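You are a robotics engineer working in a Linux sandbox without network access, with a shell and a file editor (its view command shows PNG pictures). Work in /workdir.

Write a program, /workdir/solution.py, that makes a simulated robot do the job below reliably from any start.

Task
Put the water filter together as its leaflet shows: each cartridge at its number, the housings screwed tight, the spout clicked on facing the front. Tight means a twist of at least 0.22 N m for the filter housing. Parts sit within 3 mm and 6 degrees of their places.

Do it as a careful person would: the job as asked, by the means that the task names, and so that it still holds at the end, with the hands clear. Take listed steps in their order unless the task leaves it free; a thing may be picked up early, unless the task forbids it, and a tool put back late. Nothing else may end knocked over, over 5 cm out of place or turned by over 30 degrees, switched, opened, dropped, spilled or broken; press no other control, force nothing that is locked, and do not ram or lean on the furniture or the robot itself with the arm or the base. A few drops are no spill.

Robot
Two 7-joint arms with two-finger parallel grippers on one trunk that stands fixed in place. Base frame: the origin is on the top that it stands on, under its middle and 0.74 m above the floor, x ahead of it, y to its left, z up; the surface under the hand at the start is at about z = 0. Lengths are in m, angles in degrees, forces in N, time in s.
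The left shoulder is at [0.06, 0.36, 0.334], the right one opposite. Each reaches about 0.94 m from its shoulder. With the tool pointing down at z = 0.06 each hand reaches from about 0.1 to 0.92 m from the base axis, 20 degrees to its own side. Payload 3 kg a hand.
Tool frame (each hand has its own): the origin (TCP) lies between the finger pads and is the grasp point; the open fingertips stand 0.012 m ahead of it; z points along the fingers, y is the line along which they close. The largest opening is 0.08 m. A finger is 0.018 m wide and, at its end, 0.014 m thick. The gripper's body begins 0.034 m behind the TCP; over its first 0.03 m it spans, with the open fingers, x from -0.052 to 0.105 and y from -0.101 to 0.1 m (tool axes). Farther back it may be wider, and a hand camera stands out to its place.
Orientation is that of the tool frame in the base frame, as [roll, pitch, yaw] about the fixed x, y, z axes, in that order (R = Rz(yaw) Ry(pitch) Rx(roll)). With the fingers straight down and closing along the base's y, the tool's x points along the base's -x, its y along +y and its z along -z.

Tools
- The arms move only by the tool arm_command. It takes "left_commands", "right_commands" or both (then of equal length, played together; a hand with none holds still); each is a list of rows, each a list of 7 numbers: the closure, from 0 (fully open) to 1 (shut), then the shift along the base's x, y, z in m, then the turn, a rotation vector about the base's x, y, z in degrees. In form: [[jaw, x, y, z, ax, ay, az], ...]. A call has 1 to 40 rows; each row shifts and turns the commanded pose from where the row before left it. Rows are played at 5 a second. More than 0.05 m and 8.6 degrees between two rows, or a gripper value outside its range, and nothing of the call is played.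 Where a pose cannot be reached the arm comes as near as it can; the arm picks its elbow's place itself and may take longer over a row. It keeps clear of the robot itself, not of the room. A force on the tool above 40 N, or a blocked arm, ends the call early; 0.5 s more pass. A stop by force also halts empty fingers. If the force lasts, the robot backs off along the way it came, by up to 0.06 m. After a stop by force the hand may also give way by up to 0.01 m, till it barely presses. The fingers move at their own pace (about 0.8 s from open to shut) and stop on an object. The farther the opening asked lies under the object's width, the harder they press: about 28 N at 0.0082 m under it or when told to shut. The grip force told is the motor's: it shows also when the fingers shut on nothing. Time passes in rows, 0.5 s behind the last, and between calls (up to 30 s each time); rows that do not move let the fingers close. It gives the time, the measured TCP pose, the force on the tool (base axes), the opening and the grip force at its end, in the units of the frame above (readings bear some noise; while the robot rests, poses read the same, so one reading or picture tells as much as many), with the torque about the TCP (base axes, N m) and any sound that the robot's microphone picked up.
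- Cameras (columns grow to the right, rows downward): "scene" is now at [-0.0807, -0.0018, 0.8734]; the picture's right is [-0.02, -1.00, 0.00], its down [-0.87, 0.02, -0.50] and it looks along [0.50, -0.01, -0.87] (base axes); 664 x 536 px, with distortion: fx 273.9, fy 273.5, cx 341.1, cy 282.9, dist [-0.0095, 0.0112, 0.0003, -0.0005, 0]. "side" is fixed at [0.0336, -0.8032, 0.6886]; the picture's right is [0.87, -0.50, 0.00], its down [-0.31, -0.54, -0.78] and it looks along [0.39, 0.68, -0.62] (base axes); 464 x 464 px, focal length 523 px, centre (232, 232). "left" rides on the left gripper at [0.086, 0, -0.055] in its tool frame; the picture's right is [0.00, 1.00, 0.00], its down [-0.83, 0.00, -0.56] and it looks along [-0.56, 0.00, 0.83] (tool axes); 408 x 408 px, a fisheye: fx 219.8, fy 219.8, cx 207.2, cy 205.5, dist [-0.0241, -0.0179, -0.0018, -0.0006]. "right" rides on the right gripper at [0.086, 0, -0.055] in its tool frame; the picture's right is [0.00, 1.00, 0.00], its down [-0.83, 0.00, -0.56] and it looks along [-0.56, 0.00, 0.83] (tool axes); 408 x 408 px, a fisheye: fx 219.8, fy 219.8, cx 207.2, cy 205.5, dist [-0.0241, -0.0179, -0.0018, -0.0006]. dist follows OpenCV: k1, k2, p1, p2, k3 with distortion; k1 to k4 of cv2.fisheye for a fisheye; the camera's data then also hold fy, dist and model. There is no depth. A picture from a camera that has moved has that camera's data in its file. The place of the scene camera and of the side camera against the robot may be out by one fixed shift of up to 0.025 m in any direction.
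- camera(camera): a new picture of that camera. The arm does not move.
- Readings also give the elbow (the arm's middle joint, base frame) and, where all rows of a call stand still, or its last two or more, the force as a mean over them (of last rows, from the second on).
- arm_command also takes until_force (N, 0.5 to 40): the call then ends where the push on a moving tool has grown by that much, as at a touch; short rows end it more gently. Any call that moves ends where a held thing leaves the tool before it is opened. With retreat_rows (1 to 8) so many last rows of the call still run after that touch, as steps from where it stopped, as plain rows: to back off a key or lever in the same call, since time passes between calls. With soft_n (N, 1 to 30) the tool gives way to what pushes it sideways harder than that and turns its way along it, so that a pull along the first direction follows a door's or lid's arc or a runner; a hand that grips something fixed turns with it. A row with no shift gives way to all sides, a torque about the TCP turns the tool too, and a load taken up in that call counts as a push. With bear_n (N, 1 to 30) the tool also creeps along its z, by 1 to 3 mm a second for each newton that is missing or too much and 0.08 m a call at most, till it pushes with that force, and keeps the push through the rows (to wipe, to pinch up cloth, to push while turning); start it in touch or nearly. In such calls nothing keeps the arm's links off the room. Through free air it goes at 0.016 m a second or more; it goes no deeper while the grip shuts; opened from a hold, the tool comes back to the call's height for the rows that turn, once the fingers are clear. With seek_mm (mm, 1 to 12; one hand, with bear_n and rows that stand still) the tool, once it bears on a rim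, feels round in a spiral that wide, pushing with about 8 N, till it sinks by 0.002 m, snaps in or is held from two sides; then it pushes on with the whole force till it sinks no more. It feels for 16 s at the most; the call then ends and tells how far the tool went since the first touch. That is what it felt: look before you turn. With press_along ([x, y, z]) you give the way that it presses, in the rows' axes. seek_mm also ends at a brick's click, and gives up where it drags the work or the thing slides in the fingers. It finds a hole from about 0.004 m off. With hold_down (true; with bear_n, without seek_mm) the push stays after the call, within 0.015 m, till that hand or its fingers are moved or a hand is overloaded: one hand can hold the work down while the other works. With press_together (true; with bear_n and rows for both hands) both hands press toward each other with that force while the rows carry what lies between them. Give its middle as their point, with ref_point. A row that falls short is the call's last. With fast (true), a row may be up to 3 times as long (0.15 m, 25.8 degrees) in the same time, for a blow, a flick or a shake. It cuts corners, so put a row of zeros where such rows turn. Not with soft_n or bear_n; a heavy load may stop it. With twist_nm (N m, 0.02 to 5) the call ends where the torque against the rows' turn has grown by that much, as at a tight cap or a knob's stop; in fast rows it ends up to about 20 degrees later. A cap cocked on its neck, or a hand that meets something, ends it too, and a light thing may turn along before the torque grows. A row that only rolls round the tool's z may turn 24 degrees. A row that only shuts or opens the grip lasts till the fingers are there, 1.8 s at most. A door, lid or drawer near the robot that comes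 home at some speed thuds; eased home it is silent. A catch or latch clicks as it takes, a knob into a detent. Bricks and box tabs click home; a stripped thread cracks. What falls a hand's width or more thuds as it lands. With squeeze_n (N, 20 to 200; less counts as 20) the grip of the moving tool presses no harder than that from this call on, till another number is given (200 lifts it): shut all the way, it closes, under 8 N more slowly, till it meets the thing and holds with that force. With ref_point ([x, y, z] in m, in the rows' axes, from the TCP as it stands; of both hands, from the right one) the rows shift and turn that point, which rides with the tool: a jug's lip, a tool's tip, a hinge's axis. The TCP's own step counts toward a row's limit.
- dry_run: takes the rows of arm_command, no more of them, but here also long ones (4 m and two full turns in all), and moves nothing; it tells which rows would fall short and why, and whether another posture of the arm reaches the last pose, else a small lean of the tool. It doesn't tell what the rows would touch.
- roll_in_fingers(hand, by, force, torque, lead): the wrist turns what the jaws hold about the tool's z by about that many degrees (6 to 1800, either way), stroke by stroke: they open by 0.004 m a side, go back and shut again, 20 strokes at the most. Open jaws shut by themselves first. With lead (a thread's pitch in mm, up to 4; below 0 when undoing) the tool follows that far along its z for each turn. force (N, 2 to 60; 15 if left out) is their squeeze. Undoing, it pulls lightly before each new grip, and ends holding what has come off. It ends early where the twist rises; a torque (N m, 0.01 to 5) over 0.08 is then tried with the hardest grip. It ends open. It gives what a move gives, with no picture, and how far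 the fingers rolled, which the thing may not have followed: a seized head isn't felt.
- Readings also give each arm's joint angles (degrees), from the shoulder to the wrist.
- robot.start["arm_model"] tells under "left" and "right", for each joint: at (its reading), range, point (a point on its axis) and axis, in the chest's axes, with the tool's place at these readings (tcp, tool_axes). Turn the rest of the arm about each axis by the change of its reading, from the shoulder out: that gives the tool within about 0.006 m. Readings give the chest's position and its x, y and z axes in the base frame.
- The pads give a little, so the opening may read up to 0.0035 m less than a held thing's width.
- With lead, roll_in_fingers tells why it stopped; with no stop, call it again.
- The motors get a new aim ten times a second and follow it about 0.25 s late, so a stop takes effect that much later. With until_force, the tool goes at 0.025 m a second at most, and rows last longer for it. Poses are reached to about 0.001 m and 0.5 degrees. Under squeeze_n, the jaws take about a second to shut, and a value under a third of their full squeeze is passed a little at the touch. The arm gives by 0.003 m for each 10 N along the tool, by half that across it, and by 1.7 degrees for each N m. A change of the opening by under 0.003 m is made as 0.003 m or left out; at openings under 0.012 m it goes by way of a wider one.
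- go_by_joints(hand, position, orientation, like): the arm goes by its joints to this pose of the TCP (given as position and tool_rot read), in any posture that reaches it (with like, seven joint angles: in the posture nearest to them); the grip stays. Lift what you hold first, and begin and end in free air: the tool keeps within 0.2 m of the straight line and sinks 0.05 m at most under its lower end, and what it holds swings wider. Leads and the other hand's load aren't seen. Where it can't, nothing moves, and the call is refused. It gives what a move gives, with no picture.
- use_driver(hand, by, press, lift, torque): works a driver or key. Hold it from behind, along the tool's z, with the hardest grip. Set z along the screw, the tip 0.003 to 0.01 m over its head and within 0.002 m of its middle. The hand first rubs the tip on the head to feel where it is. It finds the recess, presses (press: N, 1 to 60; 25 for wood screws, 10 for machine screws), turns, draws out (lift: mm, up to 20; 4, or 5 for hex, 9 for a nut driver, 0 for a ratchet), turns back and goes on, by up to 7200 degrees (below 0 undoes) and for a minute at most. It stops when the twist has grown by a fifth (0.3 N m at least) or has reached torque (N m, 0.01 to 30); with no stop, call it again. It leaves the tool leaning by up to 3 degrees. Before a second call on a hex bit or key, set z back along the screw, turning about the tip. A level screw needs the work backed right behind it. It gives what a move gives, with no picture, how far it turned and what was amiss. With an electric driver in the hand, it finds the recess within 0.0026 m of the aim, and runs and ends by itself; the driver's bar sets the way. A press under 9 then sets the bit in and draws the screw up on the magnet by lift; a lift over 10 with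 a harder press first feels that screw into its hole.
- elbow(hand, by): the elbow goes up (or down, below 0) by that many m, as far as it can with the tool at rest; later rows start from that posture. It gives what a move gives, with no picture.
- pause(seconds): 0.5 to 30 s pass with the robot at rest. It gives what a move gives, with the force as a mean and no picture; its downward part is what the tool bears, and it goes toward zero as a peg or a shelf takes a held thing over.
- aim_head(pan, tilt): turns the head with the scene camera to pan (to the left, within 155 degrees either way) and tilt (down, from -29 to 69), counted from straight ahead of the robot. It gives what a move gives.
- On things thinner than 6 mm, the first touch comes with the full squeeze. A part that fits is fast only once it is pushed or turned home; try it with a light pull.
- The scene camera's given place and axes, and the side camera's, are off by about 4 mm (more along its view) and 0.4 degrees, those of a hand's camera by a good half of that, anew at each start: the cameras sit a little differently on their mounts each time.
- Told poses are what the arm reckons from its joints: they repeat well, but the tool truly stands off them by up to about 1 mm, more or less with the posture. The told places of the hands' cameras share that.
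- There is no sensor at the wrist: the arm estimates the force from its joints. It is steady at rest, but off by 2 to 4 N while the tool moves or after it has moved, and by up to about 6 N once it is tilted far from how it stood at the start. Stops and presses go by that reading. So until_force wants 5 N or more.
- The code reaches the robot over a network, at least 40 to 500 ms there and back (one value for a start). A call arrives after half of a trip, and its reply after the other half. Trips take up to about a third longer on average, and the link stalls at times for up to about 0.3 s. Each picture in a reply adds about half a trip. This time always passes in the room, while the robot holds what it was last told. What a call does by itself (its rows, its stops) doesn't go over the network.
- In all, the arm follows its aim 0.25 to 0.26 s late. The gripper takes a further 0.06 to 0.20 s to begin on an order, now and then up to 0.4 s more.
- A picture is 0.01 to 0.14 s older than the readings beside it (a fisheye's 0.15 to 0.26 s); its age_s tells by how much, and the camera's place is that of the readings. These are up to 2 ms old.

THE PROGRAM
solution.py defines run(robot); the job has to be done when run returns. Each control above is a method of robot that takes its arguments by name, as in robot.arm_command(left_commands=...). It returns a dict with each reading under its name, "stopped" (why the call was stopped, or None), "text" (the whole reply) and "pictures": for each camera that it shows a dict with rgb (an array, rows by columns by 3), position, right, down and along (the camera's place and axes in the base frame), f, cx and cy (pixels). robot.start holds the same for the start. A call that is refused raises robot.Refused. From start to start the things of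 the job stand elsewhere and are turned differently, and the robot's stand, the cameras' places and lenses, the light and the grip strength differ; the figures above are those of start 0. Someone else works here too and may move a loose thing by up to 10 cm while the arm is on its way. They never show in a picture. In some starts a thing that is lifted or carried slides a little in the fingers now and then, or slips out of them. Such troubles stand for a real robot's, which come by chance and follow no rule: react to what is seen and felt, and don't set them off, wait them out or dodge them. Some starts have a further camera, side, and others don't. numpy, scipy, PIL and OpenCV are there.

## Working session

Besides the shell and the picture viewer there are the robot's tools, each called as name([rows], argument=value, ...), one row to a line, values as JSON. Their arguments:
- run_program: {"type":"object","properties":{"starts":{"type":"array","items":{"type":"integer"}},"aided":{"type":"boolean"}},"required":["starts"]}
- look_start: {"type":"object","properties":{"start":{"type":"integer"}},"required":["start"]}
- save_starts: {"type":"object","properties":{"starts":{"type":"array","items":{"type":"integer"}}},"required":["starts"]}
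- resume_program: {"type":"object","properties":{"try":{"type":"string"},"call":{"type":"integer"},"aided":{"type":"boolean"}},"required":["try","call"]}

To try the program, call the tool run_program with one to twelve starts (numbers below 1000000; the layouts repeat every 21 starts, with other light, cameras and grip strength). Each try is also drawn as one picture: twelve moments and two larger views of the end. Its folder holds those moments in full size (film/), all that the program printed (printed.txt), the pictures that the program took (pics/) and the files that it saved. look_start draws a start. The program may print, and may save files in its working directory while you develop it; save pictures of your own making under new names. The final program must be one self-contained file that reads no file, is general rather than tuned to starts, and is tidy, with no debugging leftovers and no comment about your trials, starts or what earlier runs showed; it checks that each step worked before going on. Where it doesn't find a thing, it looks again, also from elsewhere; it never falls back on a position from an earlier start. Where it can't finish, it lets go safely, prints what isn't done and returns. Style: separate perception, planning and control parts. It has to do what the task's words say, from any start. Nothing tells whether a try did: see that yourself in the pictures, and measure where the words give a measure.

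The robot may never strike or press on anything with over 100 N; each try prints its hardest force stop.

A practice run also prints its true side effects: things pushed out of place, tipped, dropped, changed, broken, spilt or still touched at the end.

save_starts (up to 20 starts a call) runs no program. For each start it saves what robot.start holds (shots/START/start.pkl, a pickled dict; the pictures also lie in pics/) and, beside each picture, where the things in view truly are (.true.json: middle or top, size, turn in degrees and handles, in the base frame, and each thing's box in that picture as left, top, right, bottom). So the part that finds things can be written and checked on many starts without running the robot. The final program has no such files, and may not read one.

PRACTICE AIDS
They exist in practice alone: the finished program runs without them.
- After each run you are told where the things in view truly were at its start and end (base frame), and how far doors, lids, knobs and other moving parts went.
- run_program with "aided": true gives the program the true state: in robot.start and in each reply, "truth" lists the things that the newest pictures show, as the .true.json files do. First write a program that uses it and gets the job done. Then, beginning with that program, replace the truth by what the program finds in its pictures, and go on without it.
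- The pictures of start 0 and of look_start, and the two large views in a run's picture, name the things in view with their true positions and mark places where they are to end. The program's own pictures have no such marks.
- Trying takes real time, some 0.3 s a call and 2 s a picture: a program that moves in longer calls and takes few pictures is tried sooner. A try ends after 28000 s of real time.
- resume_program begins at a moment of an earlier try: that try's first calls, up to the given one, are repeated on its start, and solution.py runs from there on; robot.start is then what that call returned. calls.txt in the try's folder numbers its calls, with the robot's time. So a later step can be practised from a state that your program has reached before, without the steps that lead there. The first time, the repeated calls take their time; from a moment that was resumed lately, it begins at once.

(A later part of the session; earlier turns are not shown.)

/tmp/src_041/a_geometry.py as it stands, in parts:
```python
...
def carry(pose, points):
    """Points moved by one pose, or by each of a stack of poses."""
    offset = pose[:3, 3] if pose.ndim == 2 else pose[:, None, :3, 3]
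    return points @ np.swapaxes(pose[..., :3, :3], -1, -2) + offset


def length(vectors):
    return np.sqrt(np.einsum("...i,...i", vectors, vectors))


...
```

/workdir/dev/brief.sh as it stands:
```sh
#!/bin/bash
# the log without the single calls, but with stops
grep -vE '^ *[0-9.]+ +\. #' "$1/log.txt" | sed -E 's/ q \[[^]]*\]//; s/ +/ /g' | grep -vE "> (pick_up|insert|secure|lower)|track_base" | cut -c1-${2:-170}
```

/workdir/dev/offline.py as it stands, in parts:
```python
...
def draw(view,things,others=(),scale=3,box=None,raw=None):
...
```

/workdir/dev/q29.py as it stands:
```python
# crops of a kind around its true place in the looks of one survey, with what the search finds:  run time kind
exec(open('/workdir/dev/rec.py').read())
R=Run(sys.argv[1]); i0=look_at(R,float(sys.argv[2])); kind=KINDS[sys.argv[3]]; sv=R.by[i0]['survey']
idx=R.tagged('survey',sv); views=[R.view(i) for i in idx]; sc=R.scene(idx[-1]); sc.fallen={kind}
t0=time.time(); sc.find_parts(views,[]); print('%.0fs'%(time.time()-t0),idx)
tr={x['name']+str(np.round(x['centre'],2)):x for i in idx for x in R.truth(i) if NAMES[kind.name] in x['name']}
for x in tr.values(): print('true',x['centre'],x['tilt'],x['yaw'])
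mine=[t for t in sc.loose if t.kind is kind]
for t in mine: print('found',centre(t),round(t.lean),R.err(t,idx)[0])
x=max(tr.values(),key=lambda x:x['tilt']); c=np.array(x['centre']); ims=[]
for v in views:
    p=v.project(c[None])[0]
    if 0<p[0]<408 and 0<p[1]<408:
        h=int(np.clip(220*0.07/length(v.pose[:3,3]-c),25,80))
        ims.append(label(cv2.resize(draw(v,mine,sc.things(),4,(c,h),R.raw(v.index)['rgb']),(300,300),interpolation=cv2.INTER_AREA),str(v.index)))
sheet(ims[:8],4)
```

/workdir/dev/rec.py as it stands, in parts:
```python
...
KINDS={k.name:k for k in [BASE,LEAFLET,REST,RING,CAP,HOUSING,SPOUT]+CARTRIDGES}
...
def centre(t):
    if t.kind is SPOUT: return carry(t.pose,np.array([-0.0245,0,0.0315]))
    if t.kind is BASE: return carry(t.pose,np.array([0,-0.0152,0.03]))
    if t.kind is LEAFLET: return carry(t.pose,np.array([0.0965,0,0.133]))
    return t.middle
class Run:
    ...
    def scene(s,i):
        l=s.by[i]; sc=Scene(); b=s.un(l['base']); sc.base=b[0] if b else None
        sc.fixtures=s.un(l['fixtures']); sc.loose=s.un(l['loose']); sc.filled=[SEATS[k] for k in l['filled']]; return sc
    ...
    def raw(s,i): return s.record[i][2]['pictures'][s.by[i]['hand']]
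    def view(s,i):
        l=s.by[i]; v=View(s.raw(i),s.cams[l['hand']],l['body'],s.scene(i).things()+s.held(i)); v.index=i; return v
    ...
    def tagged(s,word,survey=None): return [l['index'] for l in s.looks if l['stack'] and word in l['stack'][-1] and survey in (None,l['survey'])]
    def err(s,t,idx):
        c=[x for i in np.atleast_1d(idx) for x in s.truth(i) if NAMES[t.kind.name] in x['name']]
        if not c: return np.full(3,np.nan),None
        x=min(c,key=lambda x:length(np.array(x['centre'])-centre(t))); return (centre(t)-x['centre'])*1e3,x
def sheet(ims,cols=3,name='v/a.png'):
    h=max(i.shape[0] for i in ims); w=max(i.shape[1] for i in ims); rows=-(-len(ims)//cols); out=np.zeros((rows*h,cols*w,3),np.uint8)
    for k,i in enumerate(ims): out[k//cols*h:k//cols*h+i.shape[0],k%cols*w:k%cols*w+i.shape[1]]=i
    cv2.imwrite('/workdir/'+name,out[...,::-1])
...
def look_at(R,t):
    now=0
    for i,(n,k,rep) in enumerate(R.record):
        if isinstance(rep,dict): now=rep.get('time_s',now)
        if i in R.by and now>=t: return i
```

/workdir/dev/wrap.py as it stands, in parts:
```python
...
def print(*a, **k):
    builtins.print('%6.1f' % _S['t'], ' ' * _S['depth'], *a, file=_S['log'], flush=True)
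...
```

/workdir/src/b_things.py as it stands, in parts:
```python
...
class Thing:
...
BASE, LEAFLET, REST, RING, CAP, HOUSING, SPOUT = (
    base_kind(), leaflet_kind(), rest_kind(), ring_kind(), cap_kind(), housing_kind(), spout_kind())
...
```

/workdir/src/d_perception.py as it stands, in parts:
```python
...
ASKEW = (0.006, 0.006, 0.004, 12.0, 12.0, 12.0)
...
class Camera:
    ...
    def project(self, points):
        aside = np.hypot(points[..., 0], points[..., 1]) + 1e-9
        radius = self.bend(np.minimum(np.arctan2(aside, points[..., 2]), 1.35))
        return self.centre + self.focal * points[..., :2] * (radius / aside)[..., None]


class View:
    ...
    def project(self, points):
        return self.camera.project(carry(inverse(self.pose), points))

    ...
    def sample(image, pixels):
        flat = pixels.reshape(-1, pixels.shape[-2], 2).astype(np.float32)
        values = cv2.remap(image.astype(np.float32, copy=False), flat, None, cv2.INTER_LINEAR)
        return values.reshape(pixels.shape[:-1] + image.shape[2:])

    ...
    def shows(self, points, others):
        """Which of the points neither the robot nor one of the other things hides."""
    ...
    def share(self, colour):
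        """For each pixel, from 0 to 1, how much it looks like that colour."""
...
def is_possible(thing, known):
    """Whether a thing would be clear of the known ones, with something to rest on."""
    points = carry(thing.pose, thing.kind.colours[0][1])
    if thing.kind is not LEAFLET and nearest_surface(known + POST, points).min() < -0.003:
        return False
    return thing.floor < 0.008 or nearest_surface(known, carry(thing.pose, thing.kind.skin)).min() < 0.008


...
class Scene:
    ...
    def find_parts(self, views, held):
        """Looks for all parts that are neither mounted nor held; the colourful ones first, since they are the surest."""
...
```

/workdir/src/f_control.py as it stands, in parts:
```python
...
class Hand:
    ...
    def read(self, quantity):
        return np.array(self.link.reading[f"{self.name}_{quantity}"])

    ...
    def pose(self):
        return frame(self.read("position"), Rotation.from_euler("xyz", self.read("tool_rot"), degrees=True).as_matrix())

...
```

View /workdir/v/a.png

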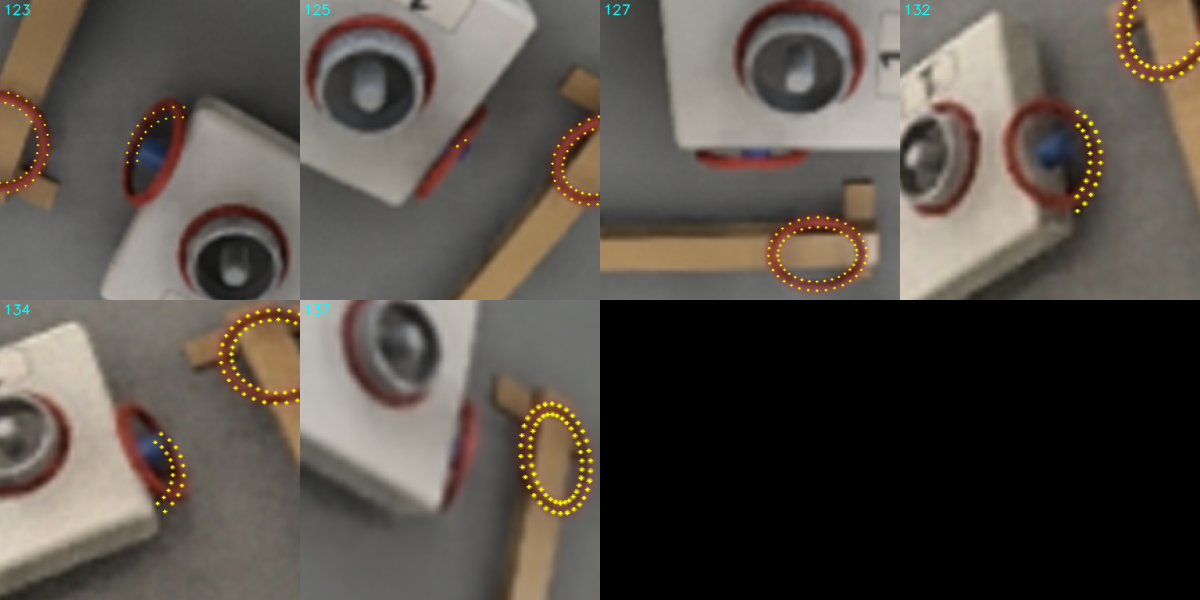

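```bash
cd /workdir; export OPENBLAS_NUM_THREADS=1; cat > dev/q30.py <<'E'
exec(open('/workdir/dev/rec.py').read())
_j=judged; LOG=[]
def judged(g,v,k,sp,d,p=None):
    m,t=_j(g,v,k,sp,d,p); LOG.append((t,m,sp is ASKEW,is_possible(t,k))); return m,t
R=Run(sys.argv[1]); i0=look_at(R,float(sys.argv[2])); kind=KINDS[sys.argv[3]]; sv=R.by[i0]['survey']
idx=R.tagged('survey',sv); views=[R.view(i) for i in idx]; sc=R.scene(idx[-1]); sc.fallen={kind}
sc.find_parts(views,[])
for t,m,a,ok in LOG:
    if t.kind is kind and m>0.1: print('askew' if a else 'flat ',(centre(t)*1e3).round(),round(t.lean),'%.2f'%m,ok,'err %.0f'%length(R.err(t,idx)[0]))
E
timeout 570 python3 dev/q30.py runs/042_start17 279 ring; echo; timeout 570 python3 dev/q30.py runs/042_start16 968 cap | sort -u -k1,1 -k7,7 | head -40
```

```text
flat  [261. 238.  21.] 0 0.82 True err 1
flat  [254. 241.   2.] 0 0.15 True err 20
flat  [261. 238.  21.] 0 0.82 True err 1
flat  [261. 238.  21.] 0 0.82 True err 1
flat  [261. 238.  21.] 0 0.82 True err 1
flat  [261. 238.  21.] 0 0.82 True err 1
flat  [289. 154.   3.] 0 0.48 True err 26
flat  [290. 154.   3.] 0 0.47 True err 26
flat  [289. 154.   3.] 0 0.49 True err 27
flat  [289. 154.   3.] 0 0.50 True err 27
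flat  [289. 154.   3.] 0 0.49 True err 27
askew [286. 146.  63.] 54 0.14 True err 44
askew [292. 168.  25.] 67 0.84 False err 0
askew [292. 168.  25.] 67 0.84 False err 0
askew [292. 168.  25.] 67 0.84 False err 0
askew [292. 168.  25.] 67 0.83 False err 0
askew [292. 168.  25.] 67 0.84 False err 0
askew [292. 168.  25.] 67 0.84 False err 0
askew [292. 168.  25.] 67 0.84 False err 0
askew [292. 168.  25.] 67 0.84 False err 0

askew [ 623. -546.   10.] 80 0.29 True err 4
askew [ 170. -202.   10.] 101 0.31 True err 3
askew [ 622. -546.    8.] 83 0.32 True err 4
askew [ 168. -201.    9.] 21 0.35 True err 2
askew [ 210. -393.   15.] 102 0.37 True err 8
askew [ 210. -394.   14.] 104 0.38 True err 8
askew [ 168. -201.    8.] 20 0.39 True err 2
askew [ 619. -545.   11.] 114 0.42 True err 5
askew [ 621. -545.    9.] 125 0.45 True err 3
askew [ 206. -392.   11.] 42 0.50 True err 4
askew [ 207. -393.    8.] 42 0.51 True err 2
askew [ 206. -392.   10.] 40 0.52 True err 3
askew [ 206. -393.    8.] 38 0.53 True err 2
askew [ 622. -546.    7.] 22 0.57 True err 3
askew [ 622. -546.    7.] 19 0.58 True err 3
askew [ 622. -546.    7.] 17 0.59 True err 3
askew [ 622. -546.    7.] 16 0.60 True err 3
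askew [ 205. -394.    6.] 18 0.61 True err 3
askew [ 622. -546.    7.] 19 0.63 True err 3
flat  [ 175. -199.   20.] 90 0.19 True err 14
flat  [ 175. -201.   20.] 90 0.20 True err 14
flat  [ 613. -544.   20.] 90 0.21 True err 16
flat  [ 215. -394.   20.] 90 0.25 True err 15
flat  [ 169. -201.    7.] 0 0.31 True err 2
flat  [ 205. -393.    7.] 0 0.48 True err 2
flat  [ 622. -546.    7.] 0 0.52 True err 3
```

```bash
cd /workdir; export OPENBLAS_NUM_THREADS=1; cat > dev/q31.py <<'E'
exec(open('/workdir/dev/rec.py').read())
ims=[]
for run in sys.argv[1:]:
    R=Run(run); idx=R.tagged('survey',1); sc=R.scene(R.tagged('pick_up')[0]); views=[R.view(i) for i in idx]
    g=np.stack(np.meshgrid(np.arange(-0.06,0.06,0.002),np.arange(0.138,0.17,0.002),np.arange(0,0.04,0.002),indexing='ij'),-1).reshape(-1,3); P=carry(sc.base.pose,g)
    body=Thing(copy.copy(BASE),sc.base.pose); body.kind.solids=BASE.solids[:1]
    sh=np.array([v.shows(P,[body]) for v in views]); val=np.array([v.sample(v.share('blue'),v.project(P)) for v in views])
    s=np.where(sh.sum(0)>=2,(val*sh).sum(0)/np.maximum(sh.sum(0),1),0); m=s>0.7*s.max()
    print(run,s.max(),g[m].min(0),g[m].max(0),g[m].mean(0))
    c=carry(sc.base.pose,np.array([0.01,0.145,0.02]))
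    for v in sorted(views,key=lambda v:-np.sum(v.share('blue')[tuple(np.clip(v.project(P[m]).astype(int),0,407)[:,::-1].T)]*v.shows(P[m],[body]))/length(v.pose[:3,3]-c))[:2]:
        ims.append(cv2.resize(draw(v,[],[],4,(c,40),R.raw(v.index)['rgb']),(240,240)))
    del R
sheet(ims,6)
E
timeout 570 python3 dev/q31.py runs/042_start17 runs/041_start9 runs/041_start13
```

```text
runs/042_start17 0.9676792025566101 [0.014 0.142 0.006] [0.024 0.15  0.03 ] [0.02  0.146 0.019]
runs/041_start9 0.9802839756011963 [0.014 0.142 0.004] [0.024 0.152 0.032] [0.02  0.147 0.018]
runs/041_start13 0.9778600692749023 [0.014 0.144 0.008] [0.024 0.15  0.03 ] [0.019 0.147 0.02 ]
```

View /workdir/v/a.png

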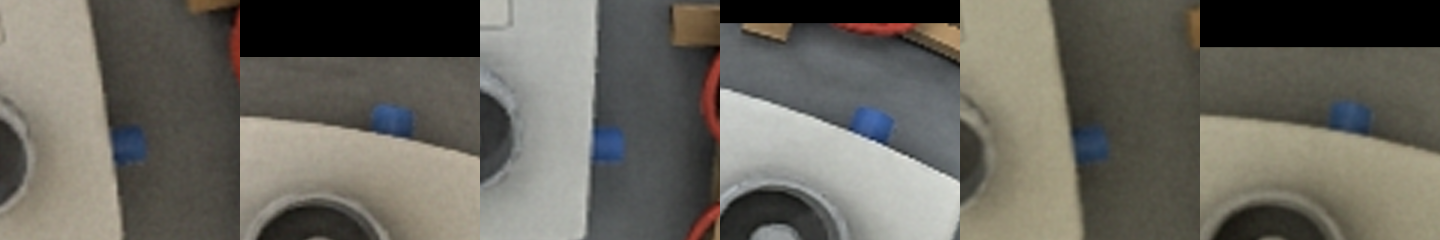

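```bash
cd /workdir; export OPENBLAS_NUM_THREADS=1; timeout 280 python3 dev/q29.py runs/042_start18 2173 spout; cp v/a.png v/b.png; timeout 280 python3 dev/q29.py runs/042_start19 2812 spout; python3 -c "
import cv2,numpy as np
a,b=cv2.imread('v/b.png'),cv2.imread('v/a.png'); cv2.imwrite('v/a.png',np.vstack([a,b]))"
```

```text
8s [1072, 1074, 1076, 1078, 1081, 1083, 1086]
true [0.424, -0.15, 0.035] 95 -7.0
found [ 0.41  -0.149  0.013] 94 [-13.958   0.931 -22.2  ]
7s [1201, 1203, 1205, 1207, 1210, 1212, 1215]
true [0.314, -0.075, 0.075] 95 -30.0
```

View /workdir/v/a.png

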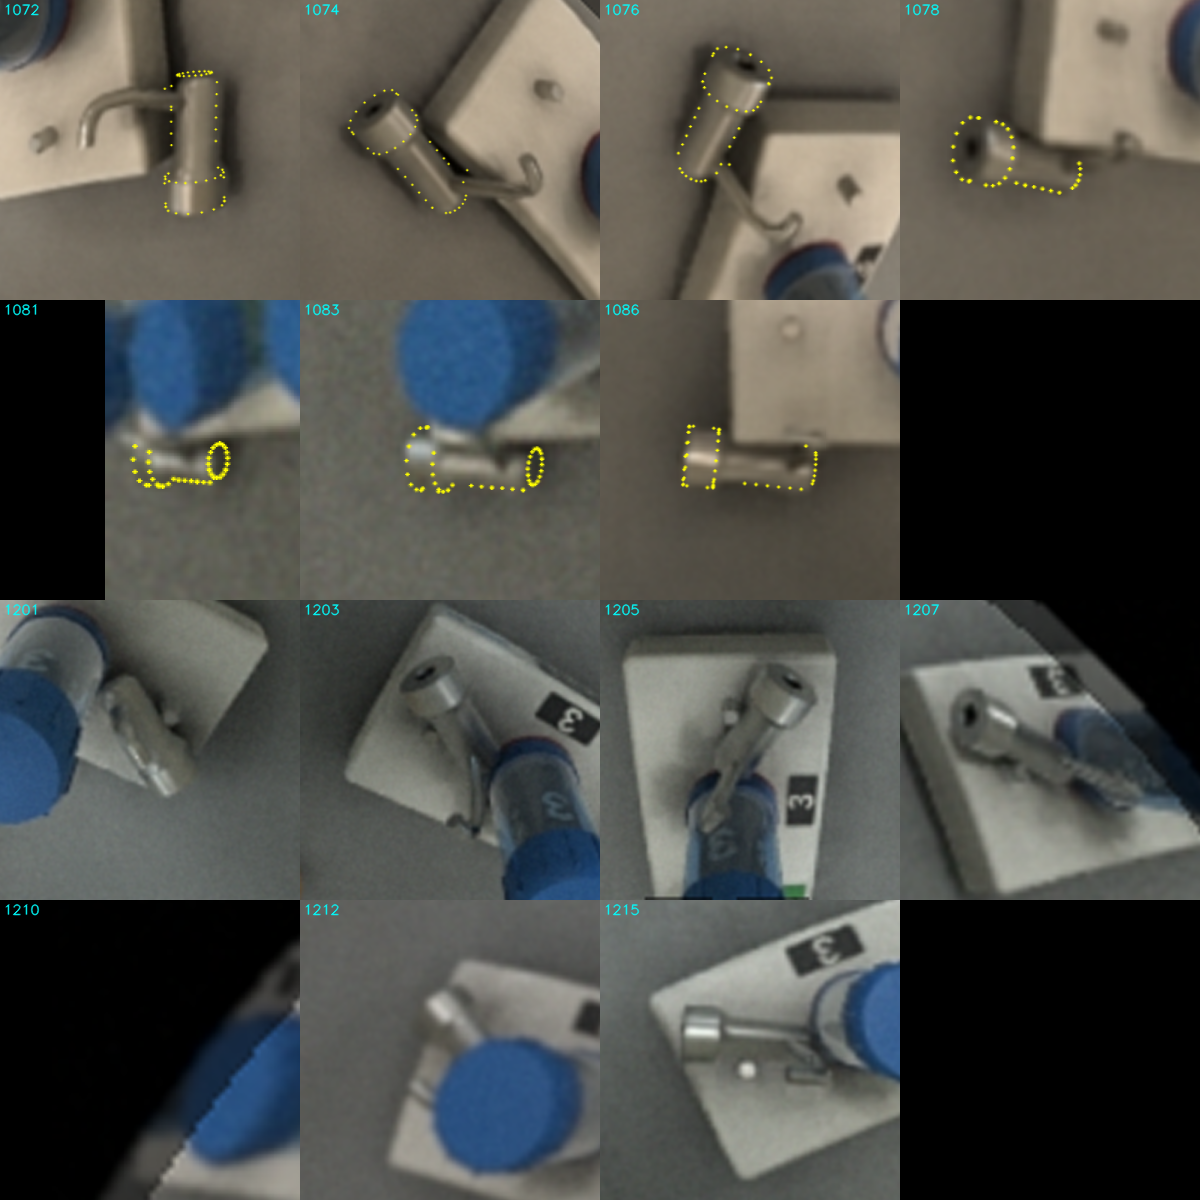

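```bash
cd /workdir; ls runs | wc -l; for r in runs/*; do [ -f $r/log.txt ] || continue; x=$(grep -aE "^ *[0-9.]+ +(ring [0-9]|cartridge [0-9]|cap [0-9]|housing [0-9]|spout): .*(held thing left|left the fingers)" $r/log.txt | sed -E 's/^ *([0-9]+)\.[0-9] +([^:]*):.*/\2@\1/' | tr '\n' ';'); n=$(grep -ac "> complete" $r/log.txt); [ $n -gt 0 ] && echo "$(basename $r) n=$n $x"; done | awk 'length($0)>0' | column -c 200
```

```text
87bash: column: command not found
```

```bash
cd /workdir; for r in runs/*; do [ -f $r/log.txt ] || continue; x=$(grep -aE "^ *[0-9.]+ +(ring [0-9]|cartridge [0-9]|cap [0-9]|housing [0-9]|spout): .*(held thing left|left the fingers)" $r/log.txt | sed -E 's/^ *([0-9]+)\.[0-9] +([^:]*):.*/\2@\1/' | tr '\n' ';'); n=$(grep -ac "> complete" $r/log.txt); [ $n -gt 0 ] && echo -n "$(basename $r|sed s/_start/:/) n=$n $x | "; done
```

```text
021:0 n=4  | 023:0 n=2  | 023:1 n=5  | 023:5 n=5  | 024:0 n=13 spout@971; | 024:1 n=10 ring 2@140;cartridge 3@348; | 024:5 n=11  | 026:1 n=13 housing 1@595; | 026:2 n=12  | 026:3 n=13  | 026:4 n=9 ring 1@82; | 026:5 n=11 housing 2@785; | 026:6 n=4 cartridge 1@213; | 037:0 n=13  | 037:10 n=13  | 037:2 n=13  | 037:5 n=13  | 037:7 n=13  | 037:8 n=13 housing 3@764; | 041:1 n=1 ring 1@92; | 041:11 n=13  | 041:12 n=13  | 041:13 n=13 ring 1@85; | 041:3 n=13  | 041:4 n=12 housing 3@842; | 041:6 n=13 cartridge 3@359; | 041:9 n=13  | 042:14 n=10  | 042:15 n=13  | 042:16 n=13 ring 3@474;housing 1@1334; | 042:17 n=13  | 042:18 n=13 cartridge 1@807; | 042:19 n=13  | 
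```

```bash
cd /workdir; dev/brief.sh runs/042_start18 200 | awk '($1>235 && $1<760)' | grep -vE "^ *(base|leaflet|rest|housing|cap|cartridge|spout) " | cut -c1-150 | head -50; echo;  dev/brief.sh runs/042_start17 200 | awk '($1>3040 && $1<3610)' | grep -E "next_p|cartridge 3:|rake" | cut -c1-150
```

```text
 262.9 = find_parts 
 262.9 = next_pick <left [381. 221. 30.5] tilt -0 yaw -120 cost 300> (4.2s)
 300.1 = track ring at [360.8 232.5 20.5] lean 0.0 | err [-1.2 -0.5 -0.5] true tilt 0 (0.1s)
 303.1 = track ring at [361. 233.5 20.5] lean 0.0 | err [-1. 0.5 -0.5] true tilt 0 (0.1s)
 314.6 = check_load in tool [ -0.5 -23.5 10.7] [1.3 0.3] ring at [360.1 232.5 171.3] lean 1.2 | err [-0.9 0.5 0.3] true tilt 0 (0.1s)
 314.6 = next_place <left [386.1 5. 77.3] tilt 1 yaw -135 cost 180> True (0.1s)
 316.6 = check_load in tool [ -0.6 -23.5 10.6] [2.3 0.5] ring at [369.2 21. 172.7] lean 0.9 | err [-0.8 -0. -0.3] true tilt 1 (0.1s)
 319.2 = check_load in tool [ -0.6 -23.5 10.7] [1.9 0.3] ring at [369. 21.9 81.9] lean 0.5 | err [-1. -0.1 -0.1] true tilt 2 (0.1s)
 324.2 = inspect off [-0.1 0.1 6.7] ring at [369.7 22.4 47.2] lean 8.3 | err [-0.3 0.4 -0.8] true tilt 12 (0.2s)
 324.2 > smooth ring 2
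 340.9 = inspect off [0.1 0.3 1.8] ring at [370.4 21.3 42.3] lean 1.0 | err [ 0.4 -1.7 1.3] true tilt 0 (0.2s)
 340.9 > complete ring 3
 340.9 = next_pick <left [423.5 150.6 60.8] tilt 0 yaw -90 cost 404> (4.8s)
 340.9 > rake <left [423.5 150.6 60.8] tilt 0 yaw -90 cost 404>
 351.5 = track ring at [423.4 151.5 27.3] lean 66.0 | err [-0.6 0.5 2.3] true tilt 66 (0.1s)
 368.4 > survey 
 392.5 = find_parts 
 392.5 = next_pick <left [425.4 148.5 60.5] tilt 0 yaw -90 cost 406> (5.3s)
 392.5 > rake <left [425.4 148.5 60.5] tilt 0 yaw -90 cost 406>
 427.8 = track ring at [425.5 149. 25.3] lean 68.2 | err [-0.5 -0. 0.3] true tilt 69 (0.2s)
 444.7 > survey 
 465.5 = find_parts 
 465.5 = next_pick <left [424.2 150. 60.8] tilt 0 yaw -90 cost 404> (5.2s)
 465.5 > rake <left [424.2 150. 60.8] tilt 0 yaw -90 cost 404>
 500.7 = track ring at [424.4 150.3 26.5] lean 67.3 | err [-0.6 0.3 1.5] true tilt 68 (0.2s)
 517.6 > survey 
 544.1 = find_parts 
 544.1 = next_pick <left [433.8 152.6 62.4] tilt 0 yaw -23 cost 386> (5.1s)
 544.1 > rake <left [433.8 152.6 62.4] tilt 0 yaw -23 cost 386>
 578.3 = track ring at [433.3 153. 24.9] lean 89.7 | err [-0.7 -0. -1.1] true tilt 90 (0.1s)
 595.7 > survey 
 622.9 = find_parts 
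 622.9 = next_pick <left [433.7 152.7 63.7] tilt 0 yaw -90 cost 367> (5.1s)
 622.9 > rake <left [433.7 152.7 63.7] tilt 0 yaw -90 cost 367>
 658.3 = track ring at [433.2 152.3 25.7] lean 89.4 | err [-0.8 -0.7 -0.3] true tilt 90 (0.2s)
 675.5 > survey 
 699.7 = find_parts 
 699.7 = next_pick <left [479.7 154.2 12.5] tilt -0 yaw -120 cost 290> (2.7s)
 735.8 = track ring at [459.4 165.4 2.5] lean 0.0 | err [-0.6 -0.6 -0.5] true tilt 180 (0.2s)
 738.9 = track ring at [459.7 166.1 2.5] lean 0.0 | err [-0.3 0.1 -0.5] true tilt 180 (0.2s)
 756.7 DROP lift ring at [459.6 166.5 76.3]
 756.7 ring 3: dropped on purpose
 756.7 > recover 
 757.6 = next_place <left [391.5 -74.5 77.7] tilt -0 yaw -105 cost 174> True (0.1s)
 759.8 = check_load in tool [ 0.7 -23.5 10.5] [0.2 1.7] ring at [368.9 -68.1 172.8] lean 1.5 | err [-0.1 0.9 0.8] true tilt 180 (0.1s)

3045.2 = next_pick <left [362.2 192.4 44.6] tilt 0 yaw -158 cost 401> (5.9s)
3045.2 > rake <left [362.2 192.4 44.6] tilt 0 yaw -158 cost 401>
3136.3 = next_pick <right [358.1 205.9 44.6] tilt 0 yaw -158 cost 397> (6.0s)
3136.3 > rake <right [358.1 205.9 44.6] tilt 0 yaw -158 cost 397>
3217.3 = next_pick <left [364.3 189.6 19.8] tilt -0 yaw -30 cost 239> (3.5s)
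3267.7 = next_place <left [341.9 405.6 20.3] tilt 1 yaw -105 cost 275> False (0.2s)
3273.6 cartridge 3: the left arm cannot make its reach
3275.0 = next_place <left [416.1 404.4 20.3] tilt 1 yaw -45 cost 108> False (0.2s)
3289.3 = next_pick <left [399.2 421.7 19.5] tilt -24 yaw -45 cost 336> (5.4s)
3300.4 cartridge 3: go_by_joints was refused: it found no way there; nothing moved
3324.9 = next_pick <left [483.7 400.5 13.6] tilt 0 yaw -0 cost 91> (6.1s)
3324.9 > rake <left [483.7 400.5 13.6] tilt 0 yaw -0 cost 91>
3412.9 = next_pick <right [398.8 396.4 19.3] tilt 35 yaw -62 cost 349> (4.0s)
3463.6 cartridge 3: there is no place for the cartridge 3
3469.9 = next_place <right [338.9 403.7 17.7] tilt 40 yaw -74 cost 200> False (0.5s)
3482.0 cartridge 3: the cartridge 3 did not reach the table
3485.1 = next_place <right [339.1 403.5 17.8] tilt 39 yaw -74 cost 469> False (4.2s)
3501.3 = next_pick <left [332.5 430.3 18.9] tilt 45 yaw 105 cost 302> (1.6s)
3526.8 = next_place <left [273.1 -69.6 117. ] tilt -45 yaw 156 cost 191> True (0.1s)
3576.5 = next_pick <right [ 348.9 -408. 16.4] tilt 15 yaw -0 cost 251> (4.3s)
```

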